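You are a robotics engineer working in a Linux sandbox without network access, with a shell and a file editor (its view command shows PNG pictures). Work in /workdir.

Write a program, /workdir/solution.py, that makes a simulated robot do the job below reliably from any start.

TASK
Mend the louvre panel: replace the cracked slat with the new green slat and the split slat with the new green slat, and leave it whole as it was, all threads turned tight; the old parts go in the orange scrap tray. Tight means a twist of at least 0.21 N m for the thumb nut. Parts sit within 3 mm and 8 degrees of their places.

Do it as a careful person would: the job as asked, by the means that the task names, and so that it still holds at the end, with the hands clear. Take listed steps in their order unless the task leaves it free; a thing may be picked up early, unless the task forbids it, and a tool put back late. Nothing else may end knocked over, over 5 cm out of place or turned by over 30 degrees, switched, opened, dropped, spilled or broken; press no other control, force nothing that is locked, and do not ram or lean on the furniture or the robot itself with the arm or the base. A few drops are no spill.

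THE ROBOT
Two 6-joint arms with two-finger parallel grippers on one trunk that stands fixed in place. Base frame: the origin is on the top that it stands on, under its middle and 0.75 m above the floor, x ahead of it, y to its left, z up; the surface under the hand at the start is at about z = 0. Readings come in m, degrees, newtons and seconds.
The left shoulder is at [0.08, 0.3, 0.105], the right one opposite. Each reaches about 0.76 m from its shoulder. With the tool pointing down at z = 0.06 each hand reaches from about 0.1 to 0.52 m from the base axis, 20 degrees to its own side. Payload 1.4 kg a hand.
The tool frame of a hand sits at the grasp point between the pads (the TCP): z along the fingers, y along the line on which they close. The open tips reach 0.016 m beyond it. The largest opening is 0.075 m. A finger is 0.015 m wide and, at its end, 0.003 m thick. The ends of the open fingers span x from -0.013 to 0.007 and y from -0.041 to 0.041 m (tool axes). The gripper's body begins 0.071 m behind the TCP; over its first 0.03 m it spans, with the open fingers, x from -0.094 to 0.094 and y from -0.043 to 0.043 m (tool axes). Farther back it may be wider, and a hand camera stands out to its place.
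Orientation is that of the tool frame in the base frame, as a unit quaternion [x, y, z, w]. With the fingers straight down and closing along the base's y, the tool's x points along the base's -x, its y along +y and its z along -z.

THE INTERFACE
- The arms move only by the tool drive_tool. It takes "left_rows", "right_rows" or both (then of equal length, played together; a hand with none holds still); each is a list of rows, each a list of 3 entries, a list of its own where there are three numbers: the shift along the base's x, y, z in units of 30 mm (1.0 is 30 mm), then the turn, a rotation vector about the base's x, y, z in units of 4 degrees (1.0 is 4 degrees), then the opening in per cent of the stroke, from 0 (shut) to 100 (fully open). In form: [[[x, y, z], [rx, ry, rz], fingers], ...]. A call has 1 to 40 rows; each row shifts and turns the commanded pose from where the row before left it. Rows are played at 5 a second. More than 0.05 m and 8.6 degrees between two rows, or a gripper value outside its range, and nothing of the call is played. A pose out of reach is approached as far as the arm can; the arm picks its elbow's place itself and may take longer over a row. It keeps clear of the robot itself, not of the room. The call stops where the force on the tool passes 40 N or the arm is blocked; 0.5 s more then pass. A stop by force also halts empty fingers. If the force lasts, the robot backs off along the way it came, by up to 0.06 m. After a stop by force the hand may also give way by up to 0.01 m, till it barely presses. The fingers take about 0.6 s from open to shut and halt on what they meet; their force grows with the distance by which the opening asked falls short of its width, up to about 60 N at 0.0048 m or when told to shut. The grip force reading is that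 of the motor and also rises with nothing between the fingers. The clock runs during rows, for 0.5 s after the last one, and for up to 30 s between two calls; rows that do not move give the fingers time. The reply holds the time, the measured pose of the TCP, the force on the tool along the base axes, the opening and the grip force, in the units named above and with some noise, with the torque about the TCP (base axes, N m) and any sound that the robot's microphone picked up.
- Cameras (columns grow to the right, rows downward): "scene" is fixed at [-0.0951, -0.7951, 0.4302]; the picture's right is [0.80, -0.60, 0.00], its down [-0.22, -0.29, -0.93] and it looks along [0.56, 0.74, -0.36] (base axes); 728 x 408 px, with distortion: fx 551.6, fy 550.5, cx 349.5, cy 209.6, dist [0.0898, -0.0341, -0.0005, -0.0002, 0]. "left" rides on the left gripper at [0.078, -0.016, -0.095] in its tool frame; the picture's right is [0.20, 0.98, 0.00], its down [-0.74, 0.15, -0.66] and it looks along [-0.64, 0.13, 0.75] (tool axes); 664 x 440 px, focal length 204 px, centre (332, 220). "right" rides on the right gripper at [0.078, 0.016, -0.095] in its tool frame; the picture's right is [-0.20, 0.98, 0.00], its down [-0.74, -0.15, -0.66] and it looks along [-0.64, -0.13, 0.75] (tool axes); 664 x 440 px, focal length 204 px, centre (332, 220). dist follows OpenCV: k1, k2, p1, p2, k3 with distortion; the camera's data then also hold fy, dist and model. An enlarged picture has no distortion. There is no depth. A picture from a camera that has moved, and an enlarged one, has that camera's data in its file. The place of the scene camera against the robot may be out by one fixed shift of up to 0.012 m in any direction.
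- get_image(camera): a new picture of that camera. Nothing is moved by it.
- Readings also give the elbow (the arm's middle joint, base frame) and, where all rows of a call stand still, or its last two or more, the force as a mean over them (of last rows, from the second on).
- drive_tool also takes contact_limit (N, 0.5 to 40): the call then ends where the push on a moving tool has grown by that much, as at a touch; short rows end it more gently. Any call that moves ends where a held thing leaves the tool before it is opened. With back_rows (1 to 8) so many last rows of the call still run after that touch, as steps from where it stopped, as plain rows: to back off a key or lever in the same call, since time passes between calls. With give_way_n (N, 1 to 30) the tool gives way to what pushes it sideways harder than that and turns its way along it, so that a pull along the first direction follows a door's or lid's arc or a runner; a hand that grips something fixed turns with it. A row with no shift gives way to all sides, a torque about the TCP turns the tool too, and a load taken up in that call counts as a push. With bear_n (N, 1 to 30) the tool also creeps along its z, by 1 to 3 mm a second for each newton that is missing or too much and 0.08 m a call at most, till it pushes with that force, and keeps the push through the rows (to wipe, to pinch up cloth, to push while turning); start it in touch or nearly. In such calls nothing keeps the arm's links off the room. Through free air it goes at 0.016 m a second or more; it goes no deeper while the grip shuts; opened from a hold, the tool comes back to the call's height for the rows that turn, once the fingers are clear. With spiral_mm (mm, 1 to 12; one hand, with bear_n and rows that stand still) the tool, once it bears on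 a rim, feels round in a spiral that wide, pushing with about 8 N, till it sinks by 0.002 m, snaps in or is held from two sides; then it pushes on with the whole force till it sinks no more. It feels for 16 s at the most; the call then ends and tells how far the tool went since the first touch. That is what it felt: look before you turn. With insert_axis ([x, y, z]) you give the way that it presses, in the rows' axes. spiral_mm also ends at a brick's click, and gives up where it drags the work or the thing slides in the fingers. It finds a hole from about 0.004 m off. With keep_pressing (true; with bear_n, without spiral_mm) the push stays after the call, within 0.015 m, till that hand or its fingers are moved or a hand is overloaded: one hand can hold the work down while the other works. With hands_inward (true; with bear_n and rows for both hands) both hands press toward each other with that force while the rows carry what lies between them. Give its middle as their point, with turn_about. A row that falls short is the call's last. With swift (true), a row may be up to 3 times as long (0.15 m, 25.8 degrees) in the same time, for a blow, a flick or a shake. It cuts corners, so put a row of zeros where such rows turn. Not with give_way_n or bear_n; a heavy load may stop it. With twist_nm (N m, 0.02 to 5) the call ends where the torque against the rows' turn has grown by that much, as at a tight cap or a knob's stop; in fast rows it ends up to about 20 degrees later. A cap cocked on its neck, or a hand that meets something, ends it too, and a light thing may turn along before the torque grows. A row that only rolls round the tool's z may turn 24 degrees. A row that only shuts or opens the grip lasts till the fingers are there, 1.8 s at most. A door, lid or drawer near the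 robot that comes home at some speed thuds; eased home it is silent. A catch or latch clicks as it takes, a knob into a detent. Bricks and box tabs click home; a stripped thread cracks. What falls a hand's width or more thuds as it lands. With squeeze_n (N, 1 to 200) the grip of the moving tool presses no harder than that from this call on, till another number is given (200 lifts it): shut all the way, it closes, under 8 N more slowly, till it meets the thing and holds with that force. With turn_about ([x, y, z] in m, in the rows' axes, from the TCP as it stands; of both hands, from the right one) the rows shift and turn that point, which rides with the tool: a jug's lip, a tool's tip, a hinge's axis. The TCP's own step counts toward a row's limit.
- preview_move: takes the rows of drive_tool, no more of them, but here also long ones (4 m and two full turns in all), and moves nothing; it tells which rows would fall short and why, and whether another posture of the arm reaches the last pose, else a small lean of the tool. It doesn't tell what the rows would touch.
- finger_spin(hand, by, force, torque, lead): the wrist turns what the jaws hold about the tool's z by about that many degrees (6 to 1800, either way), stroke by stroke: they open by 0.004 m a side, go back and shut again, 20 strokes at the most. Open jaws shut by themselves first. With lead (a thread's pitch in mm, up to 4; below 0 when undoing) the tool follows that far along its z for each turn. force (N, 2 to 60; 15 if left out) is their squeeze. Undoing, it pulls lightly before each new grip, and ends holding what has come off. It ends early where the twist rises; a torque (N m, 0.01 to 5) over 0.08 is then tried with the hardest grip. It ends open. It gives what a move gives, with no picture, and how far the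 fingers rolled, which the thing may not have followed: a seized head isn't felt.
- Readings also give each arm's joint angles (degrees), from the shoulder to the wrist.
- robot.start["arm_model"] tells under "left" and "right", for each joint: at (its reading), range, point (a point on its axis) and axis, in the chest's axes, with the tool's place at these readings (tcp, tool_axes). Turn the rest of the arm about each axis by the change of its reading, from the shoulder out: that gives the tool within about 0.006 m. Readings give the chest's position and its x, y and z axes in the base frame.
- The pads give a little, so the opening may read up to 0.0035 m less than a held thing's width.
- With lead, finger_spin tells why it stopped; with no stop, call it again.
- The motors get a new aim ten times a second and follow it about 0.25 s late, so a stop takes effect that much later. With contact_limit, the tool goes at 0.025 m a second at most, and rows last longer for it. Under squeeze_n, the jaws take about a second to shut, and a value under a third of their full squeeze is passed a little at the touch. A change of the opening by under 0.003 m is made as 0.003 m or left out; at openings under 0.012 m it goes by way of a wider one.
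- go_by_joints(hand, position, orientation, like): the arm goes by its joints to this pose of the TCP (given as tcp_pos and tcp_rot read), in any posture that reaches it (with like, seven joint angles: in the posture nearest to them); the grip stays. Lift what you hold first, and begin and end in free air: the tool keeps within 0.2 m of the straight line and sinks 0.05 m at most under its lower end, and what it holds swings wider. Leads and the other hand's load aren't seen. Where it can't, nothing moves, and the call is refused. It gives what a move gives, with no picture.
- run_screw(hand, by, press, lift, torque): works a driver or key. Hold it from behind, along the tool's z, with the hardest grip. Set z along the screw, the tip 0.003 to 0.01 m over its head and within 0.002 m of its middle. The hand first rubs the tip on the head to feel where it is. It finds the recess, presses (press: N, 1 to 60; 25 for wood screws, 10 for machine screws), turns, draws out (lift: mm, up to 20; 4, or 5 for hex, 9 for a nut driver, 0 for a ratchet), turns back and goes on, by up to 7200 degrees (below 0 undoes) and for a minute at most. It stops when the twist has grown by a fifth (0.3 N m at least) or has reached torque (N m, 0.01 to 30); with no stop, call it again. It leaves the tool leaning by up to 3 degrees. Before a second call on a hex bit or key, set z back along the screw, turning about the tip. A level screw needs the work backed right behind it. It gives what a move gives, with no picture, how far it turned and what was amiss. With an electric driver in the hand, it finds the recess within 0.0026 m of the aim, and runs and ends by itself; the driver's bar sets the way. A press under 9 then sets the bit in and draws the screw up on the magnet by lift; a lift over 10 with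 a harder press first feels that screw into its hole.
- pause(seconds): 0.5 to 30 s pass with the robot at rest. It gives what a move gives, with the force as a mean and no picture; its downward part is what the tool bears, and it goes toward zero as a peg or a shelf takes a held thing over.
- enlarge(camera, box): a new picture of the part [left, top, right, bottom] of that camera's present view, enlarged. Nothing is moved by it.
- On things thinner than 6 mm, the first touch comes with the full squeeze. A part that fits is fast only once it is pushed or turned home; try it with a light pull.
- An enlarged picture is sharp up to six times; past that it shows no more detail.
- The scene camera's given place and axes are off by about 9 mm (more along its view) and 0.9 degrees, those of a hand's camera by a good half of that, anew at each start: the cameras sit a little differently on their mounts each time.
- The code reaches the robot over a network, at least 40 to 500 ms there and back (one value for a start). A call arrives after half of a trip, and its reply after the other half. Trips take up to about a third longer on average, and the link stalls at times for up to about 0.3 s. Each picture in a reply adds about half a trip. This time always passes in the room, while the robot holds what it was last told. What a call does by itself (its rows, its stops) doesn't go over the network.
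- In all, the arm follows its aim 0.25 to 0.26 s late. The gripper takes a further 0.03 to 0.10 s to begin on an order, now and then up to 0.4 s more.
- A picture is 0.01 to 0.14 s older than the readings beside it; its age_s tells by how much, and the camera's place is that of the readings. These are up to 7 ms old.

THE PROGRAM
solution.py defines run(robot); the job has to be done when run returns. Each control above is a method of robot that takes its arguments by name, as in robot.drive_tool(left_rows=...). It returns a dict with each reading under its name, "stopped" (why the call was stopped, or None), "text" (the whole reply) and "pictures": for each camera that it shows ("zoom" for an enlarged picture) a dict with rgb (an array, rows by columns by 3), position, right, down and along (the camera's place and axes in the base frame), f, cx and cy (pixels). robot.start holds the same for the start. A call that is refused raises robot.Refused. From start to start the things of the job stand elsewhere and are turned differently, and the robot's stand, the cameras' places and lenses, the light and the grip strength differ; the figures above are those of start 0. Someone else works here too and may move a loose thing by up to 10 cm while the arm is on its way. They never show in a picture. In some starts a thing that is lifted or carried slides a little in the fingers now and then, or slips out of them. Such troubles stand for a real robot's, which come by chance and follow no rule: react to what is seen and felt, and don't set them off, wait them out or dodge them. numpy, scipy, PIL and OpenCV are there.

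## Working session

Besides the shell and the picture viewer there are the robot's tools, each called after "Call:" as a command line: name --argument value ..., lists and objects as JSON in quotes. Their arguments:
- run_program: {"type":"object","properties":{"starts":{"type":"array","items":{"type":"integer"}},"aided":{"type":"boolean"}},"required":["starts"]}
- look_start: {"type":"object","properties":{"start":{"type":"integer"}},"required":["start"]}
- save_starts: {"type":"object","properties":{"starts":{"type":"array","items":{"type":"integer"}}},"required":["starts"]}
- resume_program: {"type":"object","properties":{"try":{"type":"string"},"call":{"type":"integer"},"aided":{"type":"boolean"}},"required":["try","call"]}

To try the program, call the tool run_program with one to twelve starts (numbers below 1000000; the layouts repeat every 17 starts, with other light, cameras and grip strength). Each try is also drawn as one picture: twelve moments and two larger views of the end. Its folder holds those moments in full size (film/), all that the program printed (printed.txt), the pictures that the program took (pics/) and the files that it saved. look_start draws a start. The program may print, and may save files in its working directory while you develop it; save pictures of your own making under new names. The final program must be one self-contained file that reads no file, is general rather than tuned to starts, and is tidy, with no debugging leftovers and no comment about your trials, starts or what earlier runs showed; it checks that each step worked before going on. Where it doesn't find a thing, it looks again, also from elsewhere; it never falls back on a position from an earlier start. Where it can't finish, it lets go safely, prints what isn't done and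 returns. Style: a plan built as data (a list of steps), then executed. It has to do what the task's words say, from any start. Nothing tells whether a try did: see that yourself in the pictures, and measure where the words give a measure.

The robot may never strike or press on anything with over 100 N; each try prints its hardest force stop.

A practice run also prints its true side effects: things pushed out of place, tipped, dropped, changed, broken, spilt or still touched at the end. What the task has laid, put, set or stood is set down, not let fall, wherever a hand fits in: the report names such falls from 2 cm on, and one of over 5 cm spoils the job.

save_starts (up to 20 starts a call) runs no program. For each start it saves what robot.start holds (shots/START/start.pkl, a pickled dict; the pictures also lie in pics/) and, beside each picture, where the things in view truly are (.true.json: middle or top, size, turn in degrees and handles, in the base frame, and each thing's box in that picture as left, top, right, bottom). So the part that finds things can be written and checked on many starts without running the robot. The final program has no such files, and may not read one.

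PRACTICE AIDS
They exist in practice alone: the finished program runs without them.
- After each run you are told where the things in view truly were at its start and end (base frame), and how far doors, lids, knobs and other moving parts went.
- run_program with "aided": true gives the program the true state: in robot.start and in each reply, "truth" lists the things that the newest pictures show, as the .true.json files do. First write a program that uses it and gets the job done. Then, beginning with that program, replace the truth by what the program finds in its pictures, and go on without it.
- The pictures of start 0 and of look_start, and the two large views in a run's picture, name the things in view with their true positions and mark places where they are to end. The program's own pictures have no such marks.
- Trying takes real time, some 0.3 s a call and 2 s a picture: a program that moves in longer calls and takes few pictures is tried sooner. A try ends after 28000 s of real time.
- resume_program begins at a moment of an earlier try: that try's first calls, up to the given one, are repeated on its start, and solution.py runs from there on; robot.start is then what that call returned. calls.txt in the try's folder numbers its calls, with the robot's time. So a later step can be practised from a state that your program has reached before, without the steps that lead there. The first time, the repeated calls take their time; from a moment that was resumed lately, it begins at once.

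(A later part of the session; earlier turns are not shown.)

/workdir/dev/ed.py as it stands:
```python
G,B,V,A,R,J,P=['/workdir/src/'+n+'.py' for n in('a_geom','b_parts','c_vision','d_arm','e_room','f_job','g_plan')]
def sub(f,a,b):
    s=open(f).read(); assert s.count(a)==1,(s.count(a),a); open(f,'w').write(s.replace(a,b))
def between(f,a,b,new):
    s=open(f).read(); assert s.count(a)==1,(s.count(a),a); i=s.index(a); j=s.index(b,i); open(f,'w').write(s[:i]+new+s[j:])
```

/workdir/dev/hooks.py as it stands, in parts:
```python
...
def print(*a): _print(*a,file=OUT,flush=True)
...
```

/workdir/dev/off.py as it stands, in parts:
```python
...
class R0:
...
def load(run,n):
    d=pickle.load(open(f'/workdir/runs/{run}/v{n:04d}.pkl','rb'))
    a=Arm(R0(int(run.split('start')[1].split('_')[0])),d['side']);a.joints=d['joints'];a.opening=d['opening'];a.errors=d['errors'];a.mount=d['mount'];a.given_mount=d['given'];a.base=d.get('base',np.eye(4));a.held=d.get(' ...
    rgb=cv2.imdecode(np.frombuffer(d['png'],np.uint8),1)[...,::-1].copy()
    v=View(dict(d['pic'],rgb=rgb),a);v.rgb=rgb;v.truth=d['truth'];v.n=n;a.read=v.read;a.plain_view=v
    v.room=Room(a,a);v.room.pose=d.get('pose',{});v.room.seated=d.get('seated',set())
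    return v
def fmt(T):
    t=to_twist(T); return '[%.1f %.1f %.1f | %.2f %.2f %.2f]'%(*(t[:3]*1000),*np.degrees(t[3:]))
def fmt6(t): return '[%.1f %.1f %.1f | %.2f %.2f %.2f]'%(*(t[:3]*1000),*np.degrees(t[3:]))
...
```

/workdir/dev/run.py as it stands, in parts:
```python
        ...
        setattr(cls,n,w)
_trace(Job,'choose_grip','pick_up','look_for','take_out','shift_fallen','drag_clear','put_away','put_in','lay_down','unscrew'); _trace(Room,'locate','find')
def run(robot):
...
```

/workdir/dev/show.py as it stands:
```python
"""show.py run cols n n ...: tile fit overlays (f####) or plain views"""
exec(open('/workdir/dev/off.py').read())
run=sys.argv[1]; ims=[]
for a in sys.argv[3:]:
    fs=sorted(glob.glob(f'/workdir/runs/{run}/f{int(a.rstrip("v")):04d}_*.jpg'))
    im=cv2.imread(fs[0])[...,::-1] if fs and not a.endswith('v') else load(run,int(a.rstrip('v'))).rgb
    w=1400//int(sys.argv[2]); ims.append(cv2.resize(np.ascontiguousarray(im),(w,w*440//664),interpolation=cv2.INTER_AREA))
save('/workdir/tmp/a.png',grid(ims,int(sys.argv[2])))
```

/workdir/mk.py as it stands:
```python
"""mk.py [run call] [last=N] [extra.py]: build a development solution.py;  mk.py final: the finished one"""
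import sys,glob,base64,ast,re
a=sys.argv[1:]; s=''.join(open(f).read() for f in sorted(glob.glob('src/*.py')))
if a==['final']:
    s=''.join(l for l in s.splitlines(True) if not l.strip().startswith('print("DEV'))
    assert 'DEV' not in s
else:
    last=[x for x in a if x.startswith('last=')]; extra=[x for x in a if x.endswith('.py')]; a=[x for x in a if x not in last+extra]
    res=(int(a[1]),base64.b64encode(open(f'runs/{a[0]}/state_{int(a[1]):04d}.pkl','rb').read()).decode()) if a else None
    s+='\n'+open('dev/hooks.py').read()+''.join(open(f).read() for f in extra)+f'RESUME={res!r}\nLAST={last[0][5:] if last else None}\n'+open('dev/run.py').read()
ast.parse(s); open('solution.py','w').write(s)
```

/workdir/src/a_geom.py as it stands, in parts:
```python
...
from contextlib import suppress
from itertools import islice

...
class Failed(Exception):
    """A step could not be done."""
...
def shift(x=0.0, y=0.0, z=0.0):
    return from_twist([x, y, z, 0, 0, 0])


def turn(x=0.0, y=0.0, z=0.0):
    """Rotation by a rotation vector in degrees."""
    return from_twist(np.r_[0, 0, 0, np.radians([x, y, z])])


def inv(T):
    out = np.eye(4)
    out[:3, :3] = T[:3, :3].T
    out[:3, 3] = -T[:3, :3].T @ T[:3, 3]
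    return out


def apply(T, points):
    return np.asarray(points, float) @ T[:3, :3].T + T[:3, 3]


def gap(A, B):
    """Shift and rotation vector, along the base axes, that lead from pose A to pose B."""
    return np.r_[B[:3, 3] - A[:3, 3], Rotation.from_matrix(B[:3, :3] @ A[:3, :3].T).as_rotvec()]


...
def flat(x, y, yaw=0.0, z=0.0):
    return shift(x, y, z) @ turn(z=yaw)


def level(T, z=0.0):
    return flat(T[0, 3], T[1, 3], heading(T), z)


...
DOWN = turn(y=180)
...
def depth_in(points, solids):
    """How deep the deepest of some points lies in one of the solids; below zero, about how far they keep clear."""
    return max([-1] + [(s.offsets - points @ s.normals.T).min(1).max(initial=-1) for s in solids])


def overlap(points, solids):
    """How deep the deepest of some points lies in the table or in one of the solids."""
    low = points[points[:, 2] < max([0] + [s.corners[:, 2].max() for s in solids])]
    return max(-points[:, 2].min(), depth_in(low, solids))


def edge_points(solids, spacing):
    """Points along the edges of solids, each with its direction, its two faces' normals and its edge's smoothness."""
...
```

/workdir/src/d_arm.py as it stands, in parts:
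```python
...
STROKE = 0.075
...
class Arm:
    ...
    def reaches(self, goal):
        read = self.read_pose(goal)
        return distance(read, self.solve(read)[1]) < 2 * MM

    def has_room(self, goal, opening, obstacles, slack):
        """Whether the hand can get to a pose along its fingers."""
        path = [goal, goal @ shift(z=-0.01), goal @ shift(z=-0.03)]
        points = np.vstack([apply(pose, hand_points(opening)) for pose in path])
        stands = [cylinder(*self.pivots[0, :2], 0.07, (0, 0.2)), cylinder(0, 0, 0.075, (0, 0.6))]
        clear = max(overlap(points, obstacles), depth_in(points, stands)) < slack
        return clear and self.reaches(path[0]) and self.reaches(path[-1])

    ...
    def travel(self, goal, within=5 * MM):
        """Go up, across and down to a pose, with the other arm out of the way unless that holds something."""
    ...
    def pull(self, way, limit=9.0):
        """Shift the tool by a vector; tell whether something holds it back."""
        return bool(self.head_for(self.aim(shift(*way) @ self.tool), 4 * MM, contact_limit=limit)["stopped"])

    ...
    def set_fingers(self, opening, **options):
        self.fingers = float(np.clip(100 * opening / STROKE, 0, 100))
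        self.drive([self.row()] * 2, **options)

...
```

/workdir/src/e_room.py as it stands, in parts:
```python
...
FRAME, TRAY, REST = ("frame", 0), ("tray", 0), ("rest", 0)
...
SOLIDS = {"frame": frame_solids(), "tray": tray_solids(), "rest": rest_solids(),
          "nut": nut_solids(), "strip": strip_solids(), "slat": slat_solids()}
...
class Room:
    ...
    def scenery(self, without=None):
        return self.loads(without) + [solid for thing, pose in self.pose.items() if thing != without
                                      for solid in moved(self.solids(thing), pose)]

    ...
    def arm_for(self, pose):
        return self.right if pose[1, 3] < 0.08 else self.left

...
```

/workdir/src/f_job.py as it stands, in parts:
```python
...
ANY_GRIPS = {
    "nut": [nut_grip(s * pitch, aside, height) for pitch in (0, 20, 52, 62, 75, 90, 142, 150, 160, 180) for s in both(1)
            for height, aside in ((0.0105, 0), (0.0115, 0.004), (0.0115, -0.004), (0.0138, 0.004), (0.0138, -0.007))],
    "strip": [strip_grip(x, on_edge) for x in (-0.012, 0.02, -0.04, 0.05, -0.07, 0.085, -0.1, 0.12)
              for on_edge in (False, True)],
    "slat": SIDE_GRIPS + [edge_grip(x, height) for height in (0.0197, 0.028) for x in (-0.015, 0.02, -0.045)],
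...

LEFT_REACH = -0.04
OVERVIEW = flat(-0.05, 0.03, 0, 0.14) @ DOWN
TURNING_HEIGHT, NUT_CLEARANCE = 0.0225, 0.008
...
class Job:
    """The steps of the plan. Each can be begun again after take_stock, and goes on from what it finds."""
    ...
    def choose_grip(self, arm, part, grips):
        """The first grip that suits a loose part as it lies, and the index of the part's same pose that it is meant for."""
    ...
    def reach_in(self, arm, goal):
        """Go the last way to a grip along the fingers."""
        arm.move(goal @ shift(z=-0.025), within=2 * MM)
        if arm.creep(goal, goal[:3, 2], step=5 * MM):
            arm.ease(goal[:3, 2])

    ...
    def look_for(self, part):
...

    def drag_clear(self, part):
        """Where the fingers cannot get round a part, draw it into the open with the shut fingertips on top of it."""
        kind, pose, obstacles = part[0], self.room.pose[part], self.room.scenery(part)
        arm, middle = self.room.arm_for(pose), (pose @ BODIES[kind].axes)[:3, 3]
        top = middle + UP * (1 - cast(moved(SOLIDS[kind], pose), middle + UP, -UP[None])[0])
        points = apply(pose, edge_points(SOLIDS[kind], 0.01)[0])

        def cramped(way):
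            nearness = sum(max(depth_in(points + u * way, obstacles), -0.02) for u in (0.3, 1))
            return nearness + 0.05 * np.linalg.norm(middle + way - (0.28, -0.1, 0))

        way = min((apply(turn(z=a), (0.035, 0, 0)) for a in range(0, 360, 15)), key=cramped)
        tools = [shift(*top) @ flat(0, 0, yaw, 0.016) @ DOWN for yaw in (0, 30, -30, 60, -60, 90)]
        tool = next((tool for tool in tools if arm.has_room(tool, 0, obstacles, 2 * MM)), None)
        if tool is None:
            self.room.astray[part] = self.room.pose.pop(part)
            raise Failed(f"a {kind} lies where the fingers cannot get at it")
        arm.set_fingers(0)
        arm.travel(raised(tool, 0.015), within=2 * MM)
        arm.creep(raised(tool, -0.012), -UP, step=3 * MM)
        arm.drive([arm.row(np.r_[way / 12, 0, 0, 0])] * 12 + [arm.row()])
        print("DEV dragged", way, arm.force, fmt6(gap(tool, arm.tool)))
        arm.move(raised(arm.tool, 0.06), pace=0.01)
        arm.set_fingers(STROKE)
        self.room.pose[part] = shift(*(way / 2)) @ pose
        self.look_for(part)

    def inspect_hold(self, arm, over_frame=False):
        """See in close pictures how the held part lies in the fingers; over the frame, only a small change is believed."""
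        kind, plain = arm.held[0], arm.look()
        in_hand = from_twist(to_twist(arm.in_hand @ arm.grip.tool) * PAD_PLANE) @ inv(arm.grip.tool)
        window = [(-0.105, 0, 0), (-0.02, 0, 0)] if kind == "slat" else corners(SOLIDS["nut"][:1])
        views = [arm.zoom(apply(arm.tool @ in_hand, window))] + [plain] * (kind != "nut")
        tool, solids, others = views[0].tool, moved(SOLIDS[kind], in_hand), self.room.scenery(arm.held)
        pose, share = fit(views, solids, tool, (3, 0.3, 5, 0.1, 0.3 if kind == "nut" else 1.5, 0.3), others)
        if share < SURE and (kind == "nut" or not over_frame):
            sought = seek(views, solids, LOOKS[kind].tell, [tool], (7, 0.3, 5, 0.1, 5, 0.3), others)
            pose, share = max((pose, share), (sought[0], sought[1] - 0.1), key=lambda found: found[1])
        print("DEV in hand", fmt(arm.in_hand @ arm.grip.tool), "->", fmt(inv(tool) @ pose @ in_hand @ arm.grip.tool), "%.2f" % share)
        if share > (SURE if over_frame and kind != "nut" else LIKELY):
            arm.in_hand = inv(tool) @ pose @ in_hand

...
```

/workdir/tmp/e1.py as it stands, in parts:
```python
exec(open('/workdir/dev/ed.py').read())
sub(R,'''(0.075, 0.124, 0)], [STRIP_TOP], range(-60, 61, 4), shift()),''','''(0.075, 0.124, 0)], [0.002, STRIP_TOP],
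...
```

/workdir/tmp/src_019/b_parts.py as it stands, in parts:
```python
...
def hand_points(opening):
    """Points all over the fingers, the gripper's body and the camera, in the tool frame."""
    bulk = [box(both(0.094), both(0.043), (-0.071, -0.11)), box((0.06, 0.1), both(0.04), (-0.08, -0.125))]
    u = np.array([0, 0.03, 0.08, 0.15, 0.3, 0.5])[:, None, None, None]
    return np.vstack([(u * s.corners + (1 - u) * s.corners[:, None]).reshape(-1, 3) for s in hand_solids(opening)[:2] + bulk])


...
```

```bash
cd /workdir && python3 - <<'E'
exec(open('dev/ed.py').read())
between(J,'    def drag_clear(self','    def inspect_hold','''    def pushes(self, part):
        """Poses of the shut fingers behind a part, each with the way to push it; those that free it best come first."""
        pose, obstacles = self.room.pose[part], self.room.scenery(part)
        points = apply(pose, edge_points(SOLIDS[part[0]], 0.004)[0])

        def cramped(axes):
            nearness = sum(max(depth_in(points + way * axes[:3, 1], obstacles), -0.02) for way in (0.01, PUSH))
            return nearness + 0.1 * np.linalg.norm(apply(axes, (0, PUSH, 0))[:2] - MIDDLE)

        ground = level(pose, max(points[:, 2].min(), 0))
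        for axes in sorted((ground @ turn(z=yaw) for yaw in range(0, 360, 45)), key=cramped)[:5]:
            across, along, _ = apply(inv(axes), points).T
            for x in sorted(np.linspace(across.min(), across.max(), 41), key=abs):
                behind = along[np.abs(across - x) < 0.011].min() - 0.006
                yield axes @ shift(x, behind, 0.003) @ turn(x=-18) @ flat(0, 0, 180 * (axes[0, 0] < 0), 0.016) @ DOWN, axes[:3, 1]

    def push_clear(self, part):
        """Where the fingers cannot get round a part, push it into the open with their tips."""
        room = self.room
        arm, obstacles = room.arm_for(room.pose[part]), room.scenery(part)
        for tool, way in self.pushes(part):
            if arm.has_room(tool, 0, obstacles, 0):
                arm.set_fingers(0)
                arm.travel(tool @ shift(z=-0.05))
                self.reach_in(arm, tool)
                print("DEV push", way, fmt(tool @ DOWN), fmt6(gap(tool, arm.tool)))
                arm.pull(PUSH * way, limit=5.0)
                arm.pull(-0.006 * way)
                arm.pull(-0.06 * arm.tool[:3, 2])
                arm.set_fingers(STROKE)
                room.pose[part] = shift(*(PUSH / 2 * way)) @ room.pose[part]
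                return self.look_for(part)
        room.astray[part] = room.pose.pop(part)
        raise Failed(f"a {part[0]} lies where the fingers cannot get at it")

''')
s=open(J).read().replace('drag_clear','push_clear'); open(J,'w').write(s)
sub(J,'LEFT_REACH = -0.04\n','LEFT_REACH, MIDDLE, PUSH = -0.04, (0.28, -0.1), 0.04\n')
sub('dev/run.py','drag_clear','push_clear')
E
python3 - <<'E'
exec(open('/workdir/dev/off.py').read())
st=pickle.load(open('runs/020_start7/state_0425.pkl','rb'))
job=Job(R0(7)); job.room.__dict__.update(st['room'])
for s in st['arms']: getattr(job,s).__dict__.update(st['arms'][s])
F=level(job.frame)
for part,P in [(('slat',4),job.room.pose['slat',4]),(('slat',4),F@shift(0.01,.1715,.0075)@turn(x=35)),(('slat',4),F@flat(-.128,-.05,90,.0075)@turn(x=35)),(('strip',1),F@flat(.121,0.0,90)),(('strip',1),F@flat(-.121,0.02,90)),(('slat',4),level(job.room.pose[REST])@shift(0,-.087,.0075)@turn(x=35))]:
    old=job.room.pose[part]; job.room.pose[part]=P; arm=job.room.arm_for(P); ob=job.room.scenery(part)
    r=next(((t,w) for t,w in job.pushes(part) if arm.has_room(t,0,ob,0)),None)
    print(part,bool(job.choose_grip(job.right,part,ANY_GRIPS[part[0]])),r and (fmt(inv(level(P))@r[0]@DOWN),r[1])); job.room.pose[part]=old
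E
python3 mk.py 019_start7 411 last=9
```

```text
('slat', 4) False ('[87.3 -0.0 18.2 | -14.13 -14.13 89.19]', array([-0.9782,  0.2075,  0.    ]))
('slat', 4) False ('[87.2 0.0 18.2 | -14.13 -14.13 89.19]', array([-0.9727,  0.2319,  0.    ]))
('slat', 4) False ('[-28.8 28.8 18.2 | -8.77 21.17 -133.63]', array([0.8518, 0.5238, 0.    ]))
('strip', 1) False ('[-155.1 8.9 18.2 | -8.77 21.17 -133.63]', array([0.8518, 0.5238, 0.    ]))
('strip', 1) False ('[149.1 3.6 18.2 | 14.13 -14.13 -89.19]', array([-0.2319, -0.9727,  0.    ]))
('slat', 4) False ('[-86.1 8.8 18.2 | 18.00 -0.00 -0.00]', array([ 0.0129, -0.9999,  0.    ]))
```

Call:
resume_program --try "019_start7" --call 411 --aided true

```text
start 7: the program ran to its end; ended at 1065 s after 283 calls; force stops 0; side effects: none; picture: runs/021_start7/film.png
truly, at the start (base frame, m): green louvre frame middle [0.338, -0.171, 0.025], turned -102.0 degrees; green slat middle [0.354, -0.072, 0.021], turned -102.0 degrees; green slat middle [0.328, 0.243, 0.03], turned -89.0 degrees; green slat middle [0.337, -0.15, 0.021], turned -102.0 degrees; green slat middle [0.329, -0.189, 0.021], turned -102.0 degrees; green slat middle [0.329, 0.181, 0.03], turned -89.0 degrees; green slat middle [0.312, -0.268, 0.021], turned -102.0 degrees; cover strip middle [0.245, -0.151, 0.032], turned -102.0 degrees; cover strip middle [0.421, -0.189, 0.032], turned -102.0 degrees; thumb nut middle [0.245, -0.151, 0.044], turned -102.0 degrees; thumb nut middle [0.421, -0.189, 0.044], turned -102.0 degrees; cracked slat middle [0.346, -0.111, 0.021], turned -102.0 degrees; split slat middle [0.32, -0.229, 0.021], turned -102.0 degrees; orange scrap tray top [0.332, 0.37, 0.004], turned -90.0 degrees; orange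 scrap tray middle [0.332, 0.37, 0.015], turned -90.0 degrees; slat rest middle [0.328, 0.212, 0.012], turned -89.0 degrees
truly, at the end (base frame, m): green louvre frame middle [0.334, -0.173, 0.025], turned -103.0 degrees; green slat middle [0.352, -0.075, 0.021], turned -104.0 degrees; green slat middle [0.328, 0.243, 0.03], turned -89.0 degrees; green slat middle [0.334, -0.152, 0.021], turned -104.0 degrees; green slat middle [0.324, -0.191, 0.021], turned -103.0 degrees; green slat middle [0.329, 0.181, 0.03], turned -89.0 degrees; green slat middle [0.306, -0.269, 0.021], turned -103.0 degrees; cover strip middle [0.262, -0.457, 0.005], turned -180.0 degrees; cover strip middle [0.263, -0.386, 0.005], turned 180.0 degrees; thumb nut middle [0.19, -0.101, 0.007], turned 75.0 degrees; thumb nut middle [0.446, -0.422, 0.007], turned 74.0 degrees; cracked slat middle [0.333, 0.406, 0.012], turned 92.0 degrees; split slat middle [0.315, -0.23, 0.021], turned -103.0 degrees; orange scrap tray top [0.332, 0.372, 0.004], turned -90.0 degrees; orange scrap tray middle [0.332, 0.372, 0.015], turned -90.0 degrees; desk fan speed dial middle [0.467, 0.553, 0.047], turned to 0.0 degrees (shut 0.0, open 120.0)
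truly, parts that move: mosquito heater switch turns from -7 (shut) to 7 (open) degrees: -7 at the start, -7 to -7 on the way, -7 at the end; desk fan speed dial turns from 0 (shut) to 120 (open) degrees: 0 at the start, 0 to 0 on the way, 0 at the end
8 the left hand cannot get hold of a slat 591
```

```bash
cd /workdir && grep -v "^   fit\|^> choose\|DEV seek" runs/021_start7/out.txt | cut -c1-190
```

```text
=== step 8 lay the first damaged slat in the tray: call 411, clock 639, real 0
> locate ('slat', 4) #415
  located ('slat', 4) [362.1 8.4 7.7 | 29.01 -1.73 -12.04] in frame [-15.9 178.4 7.3 | 29.09 1.92 0.99] []
  grip ('[0.0 10.0 8.4 | -50.00 -0.00 0.00]', 0.052, 0) part [362.1 8.4 7.7 | 29.01 -1.73 -12.04]
> pick_up left ('slat', 4) #425
  grip ('[0.0 10.0 8.4 | -50.00 -0.00 0.00]', 0.052, 0) part [362.1 8.4 7.7 | 29.01 -1.73 -12.04]
> look_for ('slat', 4) #431
> locate ('slat', 4) #431
  located ('slat', 4) [364.7 7.0 7.4 | 31.06 -4.38 -11.86] in frame [-13.9 177.6 6.5 | 31.18 -0.55 1.38] []
  grip None part [364.7 7.0 7.4 | 31.06 -4.38 -11.86]
> shift_fallen ('slat', 4) #442
  grip None part [364.7 7.0 7.4 | 31.06 -4.38 -11.86]
  grip None part [364.7 7.0 7.4 | 31.06 -4.38 -11.86]
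> push_clear ('slat', 4) #442
   #444 drive_tool right hand out of reach, approached as far as the arm can: row 2 (row 2: joint 4 at its end (1 is at the shoulder); short by 0.019 m and 8.0 degrees)
   #445 drive_tool right hand out of reach, approached as far as the arm can: row 1 (row 1: joint 4 at its end (1 is at the shoulder); short by 0.01 m and 4.0 degrees)
   #446 drive_tool right hand out of reach, approached as far as the arm can: row 1 (row 1: joint 4 at its end (1 is at the shoulder); short by 0.008 m and 3.0 degrees)
DEV push [-0.9765  0.2156  0.    ] [450.0 -11.8 18.2 | -15.16 -12.17 76.87] [0.9 0.2 0.4 | 0.00 -0.08 -0.26]
   #458 drive_tool stopped in row 2 (right hand): TOUCH
> look_for ('slat', 4) #461
> locate ('slat', 4) #461
   #463 drive_tool right hand out of reach, approached as far as the arm can: row 5 (row 5: joint 4 at its end (1 is at the shoulder); short by 0.016 m and 8.0 degrees)
  located ('slat', 4) [363.0 5.3 10.5 | 66.08 -7.41 -11.37] in frame [-15.2 175.6 9.9 | 66.26 0.61 0.57] []
  grip None part [363.0 5.3 10.5 | 66.08 -7.41 -11.37]
> shift_fallen ('slat', 4) #472
  grip None part [363.0 5.3 10.5 | 66.08 -7.41 -11.37]
  grip None part [363.0 5.3 10.5 | 66.08 -7.41 -11.37]
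> push_clear ('slat', 4) #472
   #474 drive_tool right hand out of reach, approached as far as the arm can: row 1 (row 1: joint 4 at its end (1 is at the shoulder); short by 0.009 m and 4.0 degrees)
   #475 drive_tool right hand out of reach, approached as far as the arm can: row 1 (row 1: joint 4 at its end (1 is at the shoulder); short by 0.009 m and 4.0 degrees)
   #476 drive_tool right hand out of reach, approached as far as the arm can: row 1 (row 1: joint 4 at its end (1 is at the shoulder); short by 0.008 m and 4.0 degrees)
DEV push [-0.9751  0.222   0.    ] [448.0 -14.0 20.1 | -15.18 -12.12 76.50] [-0.3 0.1 0.1 | -0.07 0.18 0.18]
   #490 drive_tool stopped in row 2 (right hand): TOUCH
> look_for ('slat', 4) #493
> locate ('slat', 4) #493
   #495 drive_tool right hand out of reach, approached as far as the arm can: row 4 (row 4: joint 4 at its end (1 is at the shoulder); short by 0.008 m and 4.0 degrees)
  located ('slat', 4) [360.5 5.3 11.0 | 67.19 -7.98 -11.98] in frame [-17.3 174.4 9.3 | 67.26 0.05 -0.03] []
  grip None part [360.5 5.3 11.0 | 67.19 -7.98 -11.98]
> shift_fallen ('slat', 4) #504
  grip None part [360.5 5.3 11.0 | 67.19 -7.98 -11.98]
  grip None part [360.5 5.3 11.0 | 67.19 -7.98 -11.98]
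> push_clear ('slat', 4) #504
   #506 drive_tool right hand out of reach, approached as far as the arm can: row 1 (row 1: joint 4 at its end (1 is at the shoulder); short by 0.008 m and 4.0 degrees)
   #507 drive_tool right hand out of reach, approached as far as the arm can: row 1 (row 1: joint 4 at its end (1 is at the shoulder); short by 0.009 m and 4.0 degrees)
   #508 drive_tool right hand out of reach, approached as far as the arm can: row 1 (row 1: joint 4 at its end (1 is at the shoulder); short by 0.009 m and 4.0 degrees)
DEV push [-0.9721  0.2348  0.    ] [445.3 -15.1 20.3 | -15.24 -12.00 75.75] [0.2 0.6 0.5 | -0.14 -0.15 0.10]
   #521 drive_tool stopped in row 2 (right hand): TOUCH
> look_for ('slat', 4) #524
> locate ('slat', 4) #524
  located ('slat', 4) [359.0 5.4 11.3 | 67.37 -7.95 -12.70] in frame [-19.2 174.4 10.4 | 67.54 0.24 -0.75] []
  grip None part [359.0 5.4 11.3 | 67.37 -7.95 -12.70]
> shift_fallen ('slat', 4) #534
  grip None part [359.0 5.4 11.3 | 67.37 -7.95 -12.70]
  grip None part [359.0 5.4 11.3 | 67.37 -7.95 -12.70]
> push_clear ('slat', 4) #534
   #536 drive_tool right hand out of reach, approached as far as the arm can: row 1 (row 1: joint 4 at its end (1 is at the shoulder); short by 0.007 m and 3.0 degrees)
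   #537 drive_tool right hand out of reach, approached as far as the arm can: row 2 (row 2: joint 4 at its end (1 is at the shoulder); short by 0.017 m and 7.0 degrees)
   #538 drive_tool right hand out of reach, approached as far as the arm can: row 1 (row 1: joint 4 at its end (1 is at the shoulder); short by 0.01 m and 4.0 degrees)
DEV push [-0.9698  0.2439  0.    ] [443.6 -15.9 20.0 | -15.28 -11.91 75.22] [0.7 -1.8 9.6 | -0.44 -1.13 -0.13]
   #548 drive_tool stopped in row 4 (right hand): TOUCH
> look_for ('slat', 4) #551
> locate ('slat', 4) #551
  located ('slat', 4) [360.5 7.5 9.8 | 61.96 -8.23 -13.71] in frame [-18.1 176.9 8.9 | 62.19 -0.70 -1.51] []
  grip None part [360.5 7.5 9.8 | 61.96 -8.23 -13.71]
> shift_fallen ('slat', 4) #561
  grip None part [360.5 7.5 9.8 | 61.96 -8.23 -13.71]
  grip None part [360.5 7.5 9.8 | 61.96 -8.23 -13.71]
> push_clear ('slat', 4) #561
   #563 drive_tool right hand out of reach, approached as far as the arm can: row 1 (row 1: joint 4 at its end (1 is at the shoulder); short by 0.007 m and 3.0 degrees)
   #564 drive_tool right hand out of reach, approached as far as the arm can: row 1 (row 1: joint 4 at its end (1 is at the shoulder); short by 0.01 m and 4.0 degrees)
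   #565 drive_tool right hand out of reach, approached as far as the arm can: row 1 (row 1: joint 4 at its end (1 is at the shoulder); short by 0.008 m and 3.0 degrees)
DEV push [-0.965   0.2624  0.    ] [444.7 -15.3 20.4 | -15.36 -11.74 74.13] [1.6 -0.3 -0.2 | 0.20 -0.14 0.14]
   #578 drive_tool stopped in row 4 (right hand): TOUCH
> look_for ('slat', 4) #581
> locate ('slat', 4) #581
  located ('slat', 4) [351.1 9.7 10.9 | 65.51 -9.19 -14.52] in frame [-27.9 176.9 10.1 | 65.82 -1.23 -2.50] []
TROUBLE the left hand cannot get hold of a slat #591
  grip None part [351.1 9.7 10.9 | 65.51 -9.19 -14.52]
> shift_fallen ('slat', 4) #593
  grip None part [351.1 9.7 10.9 | 65.51 -9.19 -14.52]
  grip None part [351.1 9.7 10.9 | 65.51 -9.19 -14.52]
> push_clear ('slat', 4) #593
DEV push [0.8768 0.4808 0.    ] [265.0 27.2 20.4 | -16.25 9.62 -60.74] [-0.6 -1.0 -0.7 | 0.25 -0.05 0.09]
   #603 drive_tool stopped in row 5 (right hand): TOUCH
> look_for ('slat', 4) #606
> locate ('slat', 4) #606
  located ('slat', 4) [357.1 10.5 8.6 | 59.74 -10.17 -16.40] in frame [-22.5 179.4 7.6 | 60.14 -2.81 -4.14] []
  grip None part [357.1 10.5 8.6 | 59.74 -10.17 -16.40]
> shift_fallen ('slat', 4) #616
  grip None part [357.1 10.5 8.6 | 59.74 -10.17 -16.40]
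  grip None part [357.1 10.5 8.6 | 59.74 -10.17 -16.40]
> push_clear ('slat', 4) #616
DEV push [0.8943 0.4475 0.    ] [270.0 34.4 18.4 | -16.12 9.96 -62.87] [-1.7 -0.5 0.3 | -0.00 0.34 0.23]
> look_for ('slat', 4) #632
> locate ('slat', 4) #632
  located ('slat', 4) [394.7 24.2 6.8 | 35.40 -13.21 -32.14] in frame [11.6 201.0 5.1 | 36.13 -8.77 -19.16] []
  grip ('[0.0 7.3 6.1 | -50.00 -0.00 0.00]', 0.06, 0) part [394.7 24.2 6.8 | 35.40 -13.21 -32.14]
> pick_up left ('slat', 4) #642
  grip ('[0.0 7.3 6.1 | -50.00 -0.00 0.00]', 0.06, 0) part [394.7 24.2 6.8 | 35.40 -13.21 -32.14]
DEV gripped [0.1 -0.5 0.0 | 0.20 0.12 -0.07] 0.0432
DEV tray 0.81 [339.0 381.0 0.0 | 0.00 0.00 2.00]
> lay_down left #670
DEV set down [-0.2 -0.3 -2.0 | 0.33 -0.02 -0.01] [-1.  -0.5  4.1] [ 0.09  0.02 -0.04]
> look_for ('slat', 4) #684
> locate ('slat', 4) #684
  located ('slat', 4) [336.9 414.9 10.3 | 35.66 0.94 1.88] in frame [-135.7 567.5 7.6 | 35.20 5.31 14.87] []
=== end: call 694, clock 1064, real 514
{('tray', 0): '[337.2 379.5 -1.2 | -0.00 0.66 1.03]', ('slat', 'new 0'): '[340.8 186.5 28.4 | -0.69 0.92 1.31]', ('slat', 'new 1'): '[337.3 249.2 28.9 | 0.07 0.27 1.23]', ('rest', 0): '[333.
```

```bash
cd /workdir && sed -n '/^#\(45[5-9]\|48[89]\|490\|54[3-9]\|60[1-3]\|62[7-9]\|63[01]\) /p' runs/021_start7/log.txt | cut -c1-150; python3 - <<'E'
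exec(open('/workdir/dev/off.py').read())
st=pickle.load(open('runs/020_start7/state_0425.pkl','rb'))
job=Job(R0(7)); job.room.__dict__.update(st['room'])
for s in st['arms']: getattr(job,s).__dict__.update(st['arms'][s])
part=('slat',4); ob=job.room.scenery(part)
for i,(t,w) in enumerate(job.pushes(part)):
    if i%41>38: print(w,fmt(t@DOWN),[round(1000*overlap(apply(t@shift(z=z),hand_points(0)),ob),1) for z in (0,-.01,-.03)],job.right.reaches(t),job.left.reaches(t))
E
python3 dev/show.py 021_start7 2 554v 557v
```

```text
#455 t=711.5 right n=3 {} pos [448.4 -19.   25.4] F [-0.5, -0.7, -0.9] T [0.0, -0.04, 0.03] open 0.0 grip 37 
#456 t=712.8 right n=3 {} pos [448.9 -17.1  23.8] F [-0.3, 1.1, 0.4] T [-0.03, -0.01, 0.0] open 0.0 grip 37 
#457 t=714.0 right n=2 {} pos [449.4 -15.5  21.7] F [-3.0, -3.0, 1.3] T [-0.02, 0.02, 0.0] open 0.0 grip 37 
#458 t=715.1 right n=11 {'contact_limit': 5.0} pos [451.5 -16.3  24.4] F [-0.5, -0.7, 0.5] T [-0.04, -0.05, -0.01] open 0.0 grip 37 stopped in row 2 (
#459 t=716.4 right n=3 {'contact_limit': 9.0} pos [454.8 -16.6  21.3] F [2.3, 3.5, -0.1] T [-0.03, -0.04, 0.02] open 0.0 grip 37 
#488 t=759.6 right n=2 {} pos [445.9 -18.8  23.9] F [-0.6, -1.1, 0.6] T [0.05, 0.0, 0.0] open 0.0 grip 31 
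#489 t=760.6 right n=2 {} pos [446.2 -17.9  23.2] F [0.2, -0.5, 0.4] T [0.01, 0.0, 0.02] open 0.0 grip 33 
#490 t=761.8 right n=11 {'contact_limit': 5.0} pos [447.6 -18.1  24.5] F [-0.5, 0.0, 0.2] T [0.02, -0.05, 0.04] open 0.0 grip 32 stopped in row 2 (rig
#543 t=842.3 right n=3 {} pos [438.5 -18.2  36.8] F [2.3, 3.4, 0.0] T [-0.01, -0.03, -0.03] open 0.0 grip 39 
#544 t=843.6 right n=3 {} pos [438.  -17.7  34.8] F [-1.0, 0.3, 2.6] T [0.01, -0.04, 0.01] open 0.0 grip 38 
#545 t=844.9 right n=3 {} pos [439.5 -18.7  34.6] F [-1.3, 0.0, 2.0] T [-0.03, 0.03, 0.02] open 0.0 grip 38 
#546 t=846.1 right n=3 {} pos [442.9 -21.8  32.5] F [0.6, 0.3, 3.6] T [-0.02, 0.01, 0.02] open 0.0 grip 39 
#547 t=847.0 right n=1 {} pos [442.8 -21.7  32.6] F [0.5, 0.2, 2.5] T [-0.06, 0.01, -0.01] open 0.0 grip 38 
#548 t=848.4 right n=11 {'contact_limit': 5.0} pos [444.9 -21.6  34. ] F [-1.3, -0.7, 0.6] T [-0.04, -0.05, 0.0] open 0.0 grip 39 stopped in row 4 (ri
#549 t=849.7 right n=3 {'contact_limit': 9.0} pos [447.  -21.3  33.7] F [-2.9, -2.9, -0.5] T [-0.01, -0.06, 0.0] open 0.0 grip 38 
#601 t=931.1 right n=3 {} pos [260.7  21.6  27.4] F [0.1, 0.2, -0.1] T [0.0, -0.01, 0.02] open 0.0 grip 39 
#602 t=932.3 right n=3 {} pos [258.9  20.3  21.7] F [0.7, 0.7, -0.4] T [-0.02, 0.05, 0.05] open 0.0 grip 38 
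#603 t=934.0 right n=12 {'contact_limit': 5.0} pos [264.4  23.8  26.3] F [0.3, 0.5, 0.0] T [-0.04, 0.03, 0.01] open 0.0 grip 39 stopped in row 5 (righ
#627 t=973.1 right n=3 {} pos [262.1  28.2  20.9] F [1.9, 1.4, 3.0] T [0.02, -0.02, -0.01] open 0.0 grip 38 
#628 t=974.0 right n=1 {} pos [262.8  28.1  20.8] F [-2.6, -4.0, 0.9] T [0.0, 0.06, 0.0] open 0.0 grip 39 
#629 t=977.1 right n=12 {'contact_limit': 5.0} pos [296.9  48.8  20.4] F [-1.6, -0.8, 0.3] T [-0.02, 0.0, 0.02] open 0.0 grip 39 
#630 t=978.4 right n=3 {'contact_limit': 9.0} pos [296.1  48.7  20.5] F [0.8, 1.1, 2.3] T [0.0, -0.02, -0.02] open 0.0 grip 39 
#631 t=983.5 right n=22 {'contact_limit': 9.0} pos [343.6  89.3  66. ] F [0.6, 1.0, 0.8] T [0.01, 0.01, -0.02] open 0.0 grip 39 
[0.2075 0.9782 0.    ] [276.0 18.1 18.2 | -17.93 1.88 -11.88] [np.float64(-1.2), np.float64(-10.7), np.float64(-18.3)] True True
[0.2075 0.9782 0.    ] [444.7 -17.7 18.2 | -17.93 1.88 -11.88] [np.float64(-1.2), np.float64(-10.7), np.float64(-22.6)] False True
[-0.545   0.8384  0.    ] [454.3 -11.6 18.2 | -17.50 -5.19 32.75] [np.float64(-1.2), np.float64(-10.7), np.float64(-24.6)] False True
[-0.545   0.8384  0.    ] [292.6 -5.9 18.2 | -17.50 -5.19 32.75] [np.float64(5.8), np.float64(4.7), np.float64(-2.5)] True True
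[0.8384 0.545  0.    ] [269.7 27.8 18.2 | -16.49 8.95 -56.49] [np.float64(0.2), np.float64(-6.8), np.float64(-14.9)] True True
[0.8384 0.545  0.    ] [420.0 -32.9 18.2 | -16.49 8.95 -56.49] [np.float64(11.0), np.float64(12.6), np.float64(5.4)] False False
[-0.9782  0.2075  0.    ] [430.4 -27.1 18.2 | -15.12 -12.25 77.34] [np.float64(0.1), np.float64(-0.3), np.float64(-0.7)] True False
[-0.9782  0.2075  0.    ] [438.9 13.7 18.2 | -15.12 -12.25 77.34] [np.float64(-1.2), np.float64(-10.7), np.float64(-29.7)] True True
[ 0.9782 -0.2075  0.    ] [285.4 3.6 18.2 | 15.12 12.25 77.34] [np.float64(3.0), np.float64(2.8), np.float64(-2.6)] True False
[ 0.9782 -0.2075  0.    ] [293.8 44.4 18.2 | 15.12 12.25 77.34] [np.float64(-1.2), np.float64(-10.7), np.float64(-29.7)] True True
```

View /workdir/tmp/a.png

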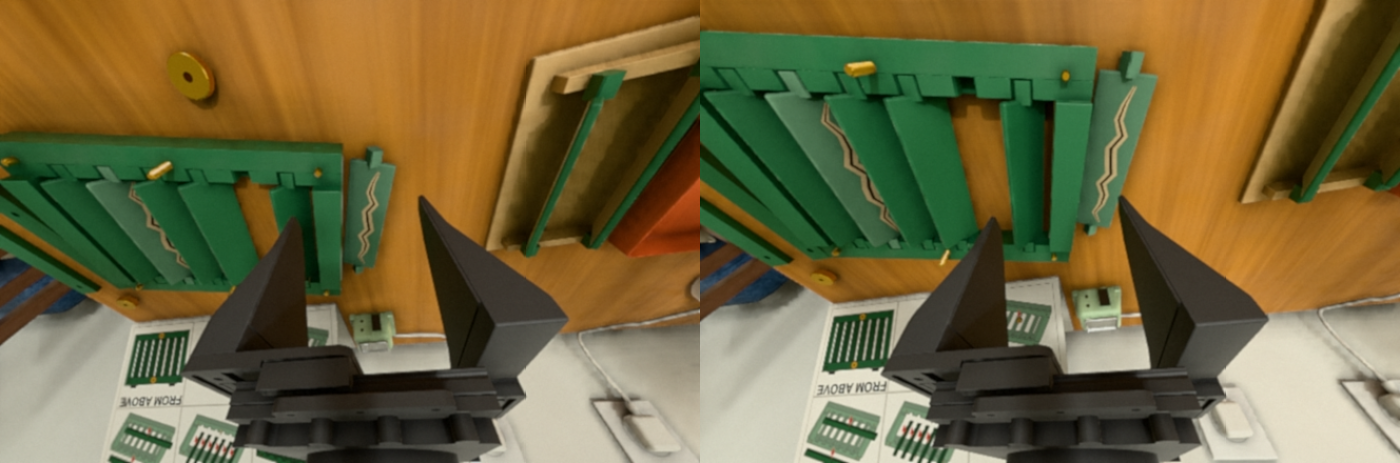

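```bash
cd /workdir && python3 - <<'E'
exec(open('dev/ed.py').read())
sub(J,'''        room = self.room
        arm, obstacles = room.arm_for(room.pose[part]), room.scenery(part)
        for tool, way in self.pushes(part):
''','''        room, obstacles = self.room, self.room.scenery(part)
        for (tool, way), arm in product(self.pushes(part), (self.right, self.left)):
''')
sub(J,'arm.pull(PUSH * way, limit=5.0)','arm.pull(PUSH * way)')
sub(G,'from itertools import islice','from itertools import islice, product')
E
python3 mk.py 019_start7 411 last=9
```

```text
(no output)
```

Call:
resume_program --try "019_start7" --call 411 --aided true

```text
start 7: the program ran to its end; ended at 771 s after 84 calls; force stops 0; side effects: none; picture: runs/022_start7/film.png
truly, at the start (base frame, m): green louvre frame middle [0.338, -0.171, 0.025], turned -102.0 degrees; green slat middle [0.354, -0.072, 0.021], turned -102.0 degrees; green slat middle [0.328, 0.243, 0.03], turned -89.0 degrees; green slat middle [0.337, -0.15, 0.021], turned -102.0 degrees; green slat middle [0.329, -0.189, 0.021], turned -102.0 degrees; green slat middle [0.329, 0.181, 0.03], turned -89.0 degrees; green slat middle [0.312, -0.268, 0.021], turned -102.0 degrees; cover strip middle [0.245, -0.151, 0.032], turned -102.0 degrees; cover strip middle [0.421, -0.189, 0.032], turned -102.0 degrees; thumb nut middle [0.245, -0.151, 0.044], turned -102.0 degrees; thumb nut middle [0.421, -0.189, 0.044], turned -102.0 degrees; cracked slat middle [0.346, -0.111, 0.021], turned -102.0 degrees; split slat middle [0.32, -0.229, 0.021], turned -102.0 degrees; orange scrap tray top [0.332, 0.37, 0.004], turned -90.0 degrees; orange scrap tray middle [0.332, 0.37, 0.015], turned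 -90.0 degrees; slat rest middle [0.328, 0.212, 0.012], turned -89.0 degrees
truly, at the end (base frame, m): green louvre frame middle [0.334, -0.173, 0.025], turned -103.0 degrees; green slat middle [0.352, -0.075, 0.021], turned -104.0 degrees; green slat middle [0.328, 0.243, 0.03], turned -89.0 degrees; green slat middle [0.334, -0.152, 0.021], turned -103.0 degrees; green slat middle [0.324, -0.191, 0.021], turned -103.0 degrees; green slat middle [0.329, 0.181, 0.03], turned -89.0 degrees; green slat middle [0.306, -0.269, 0.021], turned -103.0 degrees; cover strip middle [0.262, -0.457, 0.005], turned -180.0 degrees; cover strip middle [0.263, -0.386, 0.005], turned 180.0 degrees; thumb nut middle [0.19, -0.101, 0.007], turned 75.0 degrees; thumb nut middle [0.446, -0.422, 0.007], turned 74.0 degrees; cracked slat middle [0.331, 0.405, 0.012], turned 92.0 degrees; split slat middle [0.315, -0.23, 0.021], turned -103.0 degrees; orange scrap tray top [0.331, 0.372, 0.004], turned -91.0 degrees; orange scrap tray middle [0.331, 0.372, 0.015], turned -91.0 degrees; slat rest middle [0.328, 0.212, 0.012], turned -89.0 degrees
truly, parts that move: mosquito heater switch turns from -7 (shut) to 7 (open) degrees: -7 at the start, -7 to -7 on the way, -7 at the end; desk fan speed dial turns from 0 (shut) to 120 (open) degrees: 0 at the start, 0 to 0 on the way, 0 at the end
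```

```bash
cd /workdir && grep -v "^   fit\|^> choose\|DEV seek\|grip None" runs/022_start7/out.txt | cut -c1-150
```

```text
=== step 8 lay the first damaged slat in the tray: call 411, clock 639, real 0
> locate ('slat', 4) #415
  located ('slat', 4) [362.3 8.6 7.3 | 29.08 -2.27 -12.06] in frame [-16.0 178.7 7.0 | 29.21 1.33 1.01] []
  grip ('[0.0 10.0 8.4 | -50.00 -0.00 0.00]', 0.052, 0) part [362.3 8.6 7.3 | 29.08 -2.27 -12.06]
> pick_up left ('slat', 4) #425
  grip ('[0.0 10.0 8.4 | -50.00 -0.00 0.00]', 0.052, 0) part [362.3 8.6 7.3 | 29.08 -2.27 -12.06]
> shift_fallen ('slat', 4) #430
> push_clear ('slat', 4) #430
DEV push [0.2067 0.9784 0.    ] [445.0 -19.6 18.2 | -17.93 1.87 -11.83] [0.1 -0.5 0.6 | -0.16 -0.33 -0.11]
> look_for ('slat', 4) #447
> locate ('slat', 4) #447
  located ('slat', 4) [365.8 19.9 7.0 | 55.61 -0.37 0.74] in frame [-15.9 190.4 6.0 | 55.28 6.37 13.21] []
  grip ('[0.0 7.3 6.1 | -50.00 -0.00 0.00]', 0.06, 0) part [365.8 19.9 7.0 | 55.61 -0.37 0.74]
> pick_up left ('slat', 4) #458
  grip ('[0.0 7.3 6.1 | -50.00 -0.00 0.00]', 0.06, 0) part [365.8 19.9 7.0 | 55.61 -0.37 0.74]
DEV gripped [0.0 -1.6 0.5 | 0.39 0.21 0.07] 0.0432
DEV tray 0.80 [339.0 381.0 0.0 | 0.00 0.00 2.00]
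> lay_down left #481
DEV set down [-0.6 0.3 -2.0 | -0.01 -0.17 -0.01] [1.4 0.2 1.9] [0.03 0.15 0.  ]
=== end: call 495, clock 771, real 162
{('tray', 0): '[339.0 381.0 0.0 | 0.00 0.00 2.00]', ('slat', 'new 0'): '[340.8 186.5 28.4 | -0.69 0.92 1.31]', ('slat', 'new 1'): '[337.3 249.2 28.9 |
```

```bash
cd /workdir && ls && cat mk.py && wc src/*.py && ls runs | tail -5
```

```text
dev
kin.py
mk.py
pics
runs
shots
solution.py
src
start0
tile.py
tmp
topview.py
"""mk.py [run call] [last=N] [extra.py]: build a development solution.py;  mk.py final: the finished one"""
import sys,glob,base64,ast,re
a=sys.argv[1:]; s=''.join(open(f).read() for f in sorted(glob.glob('src/*.py')))
if a==['final']:
    s=''.join(l for l in s.splitlines(True) if not l.strip().startswith('print("DEV'))
    assert 'DEV' not in s
else:
    last=[x for x in a if x.startswith('last=')]; extra=[x for x in a if x.endswith('.py')]; a=[x for x in a if x not in last+extra]
    res=(int(a[1]),base64.b64encode(open(f'runs/{a[0]}/state_{int(a[1]):04d}.pkl','rb').read()).decode()) if a else None
    s+='\n'+open('dev/hooks.py').read()+''.join(open(f).read() for f in extra)+f'RESUME={res!r}\nLAST={last[0][5:] if last else None}\n'+open('dev/run.py').read()
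ast.parse(s); open('solution.py','w').write(s)
  193   834  6234 src/a_geom.py
   83   519  3674 src/b_parts.py
  322  2186 17075 src/c_vision.py
  285  1520 13390 src/d_arm.py
  270  1802 14431 src/e_room.py
  759  4220 37967 src/f_job.py
   48   226  1858 src/g_plan.py
 1960 11307 94629 total
019_start48
019_start7
020_start7
021_start7
022_start7
```

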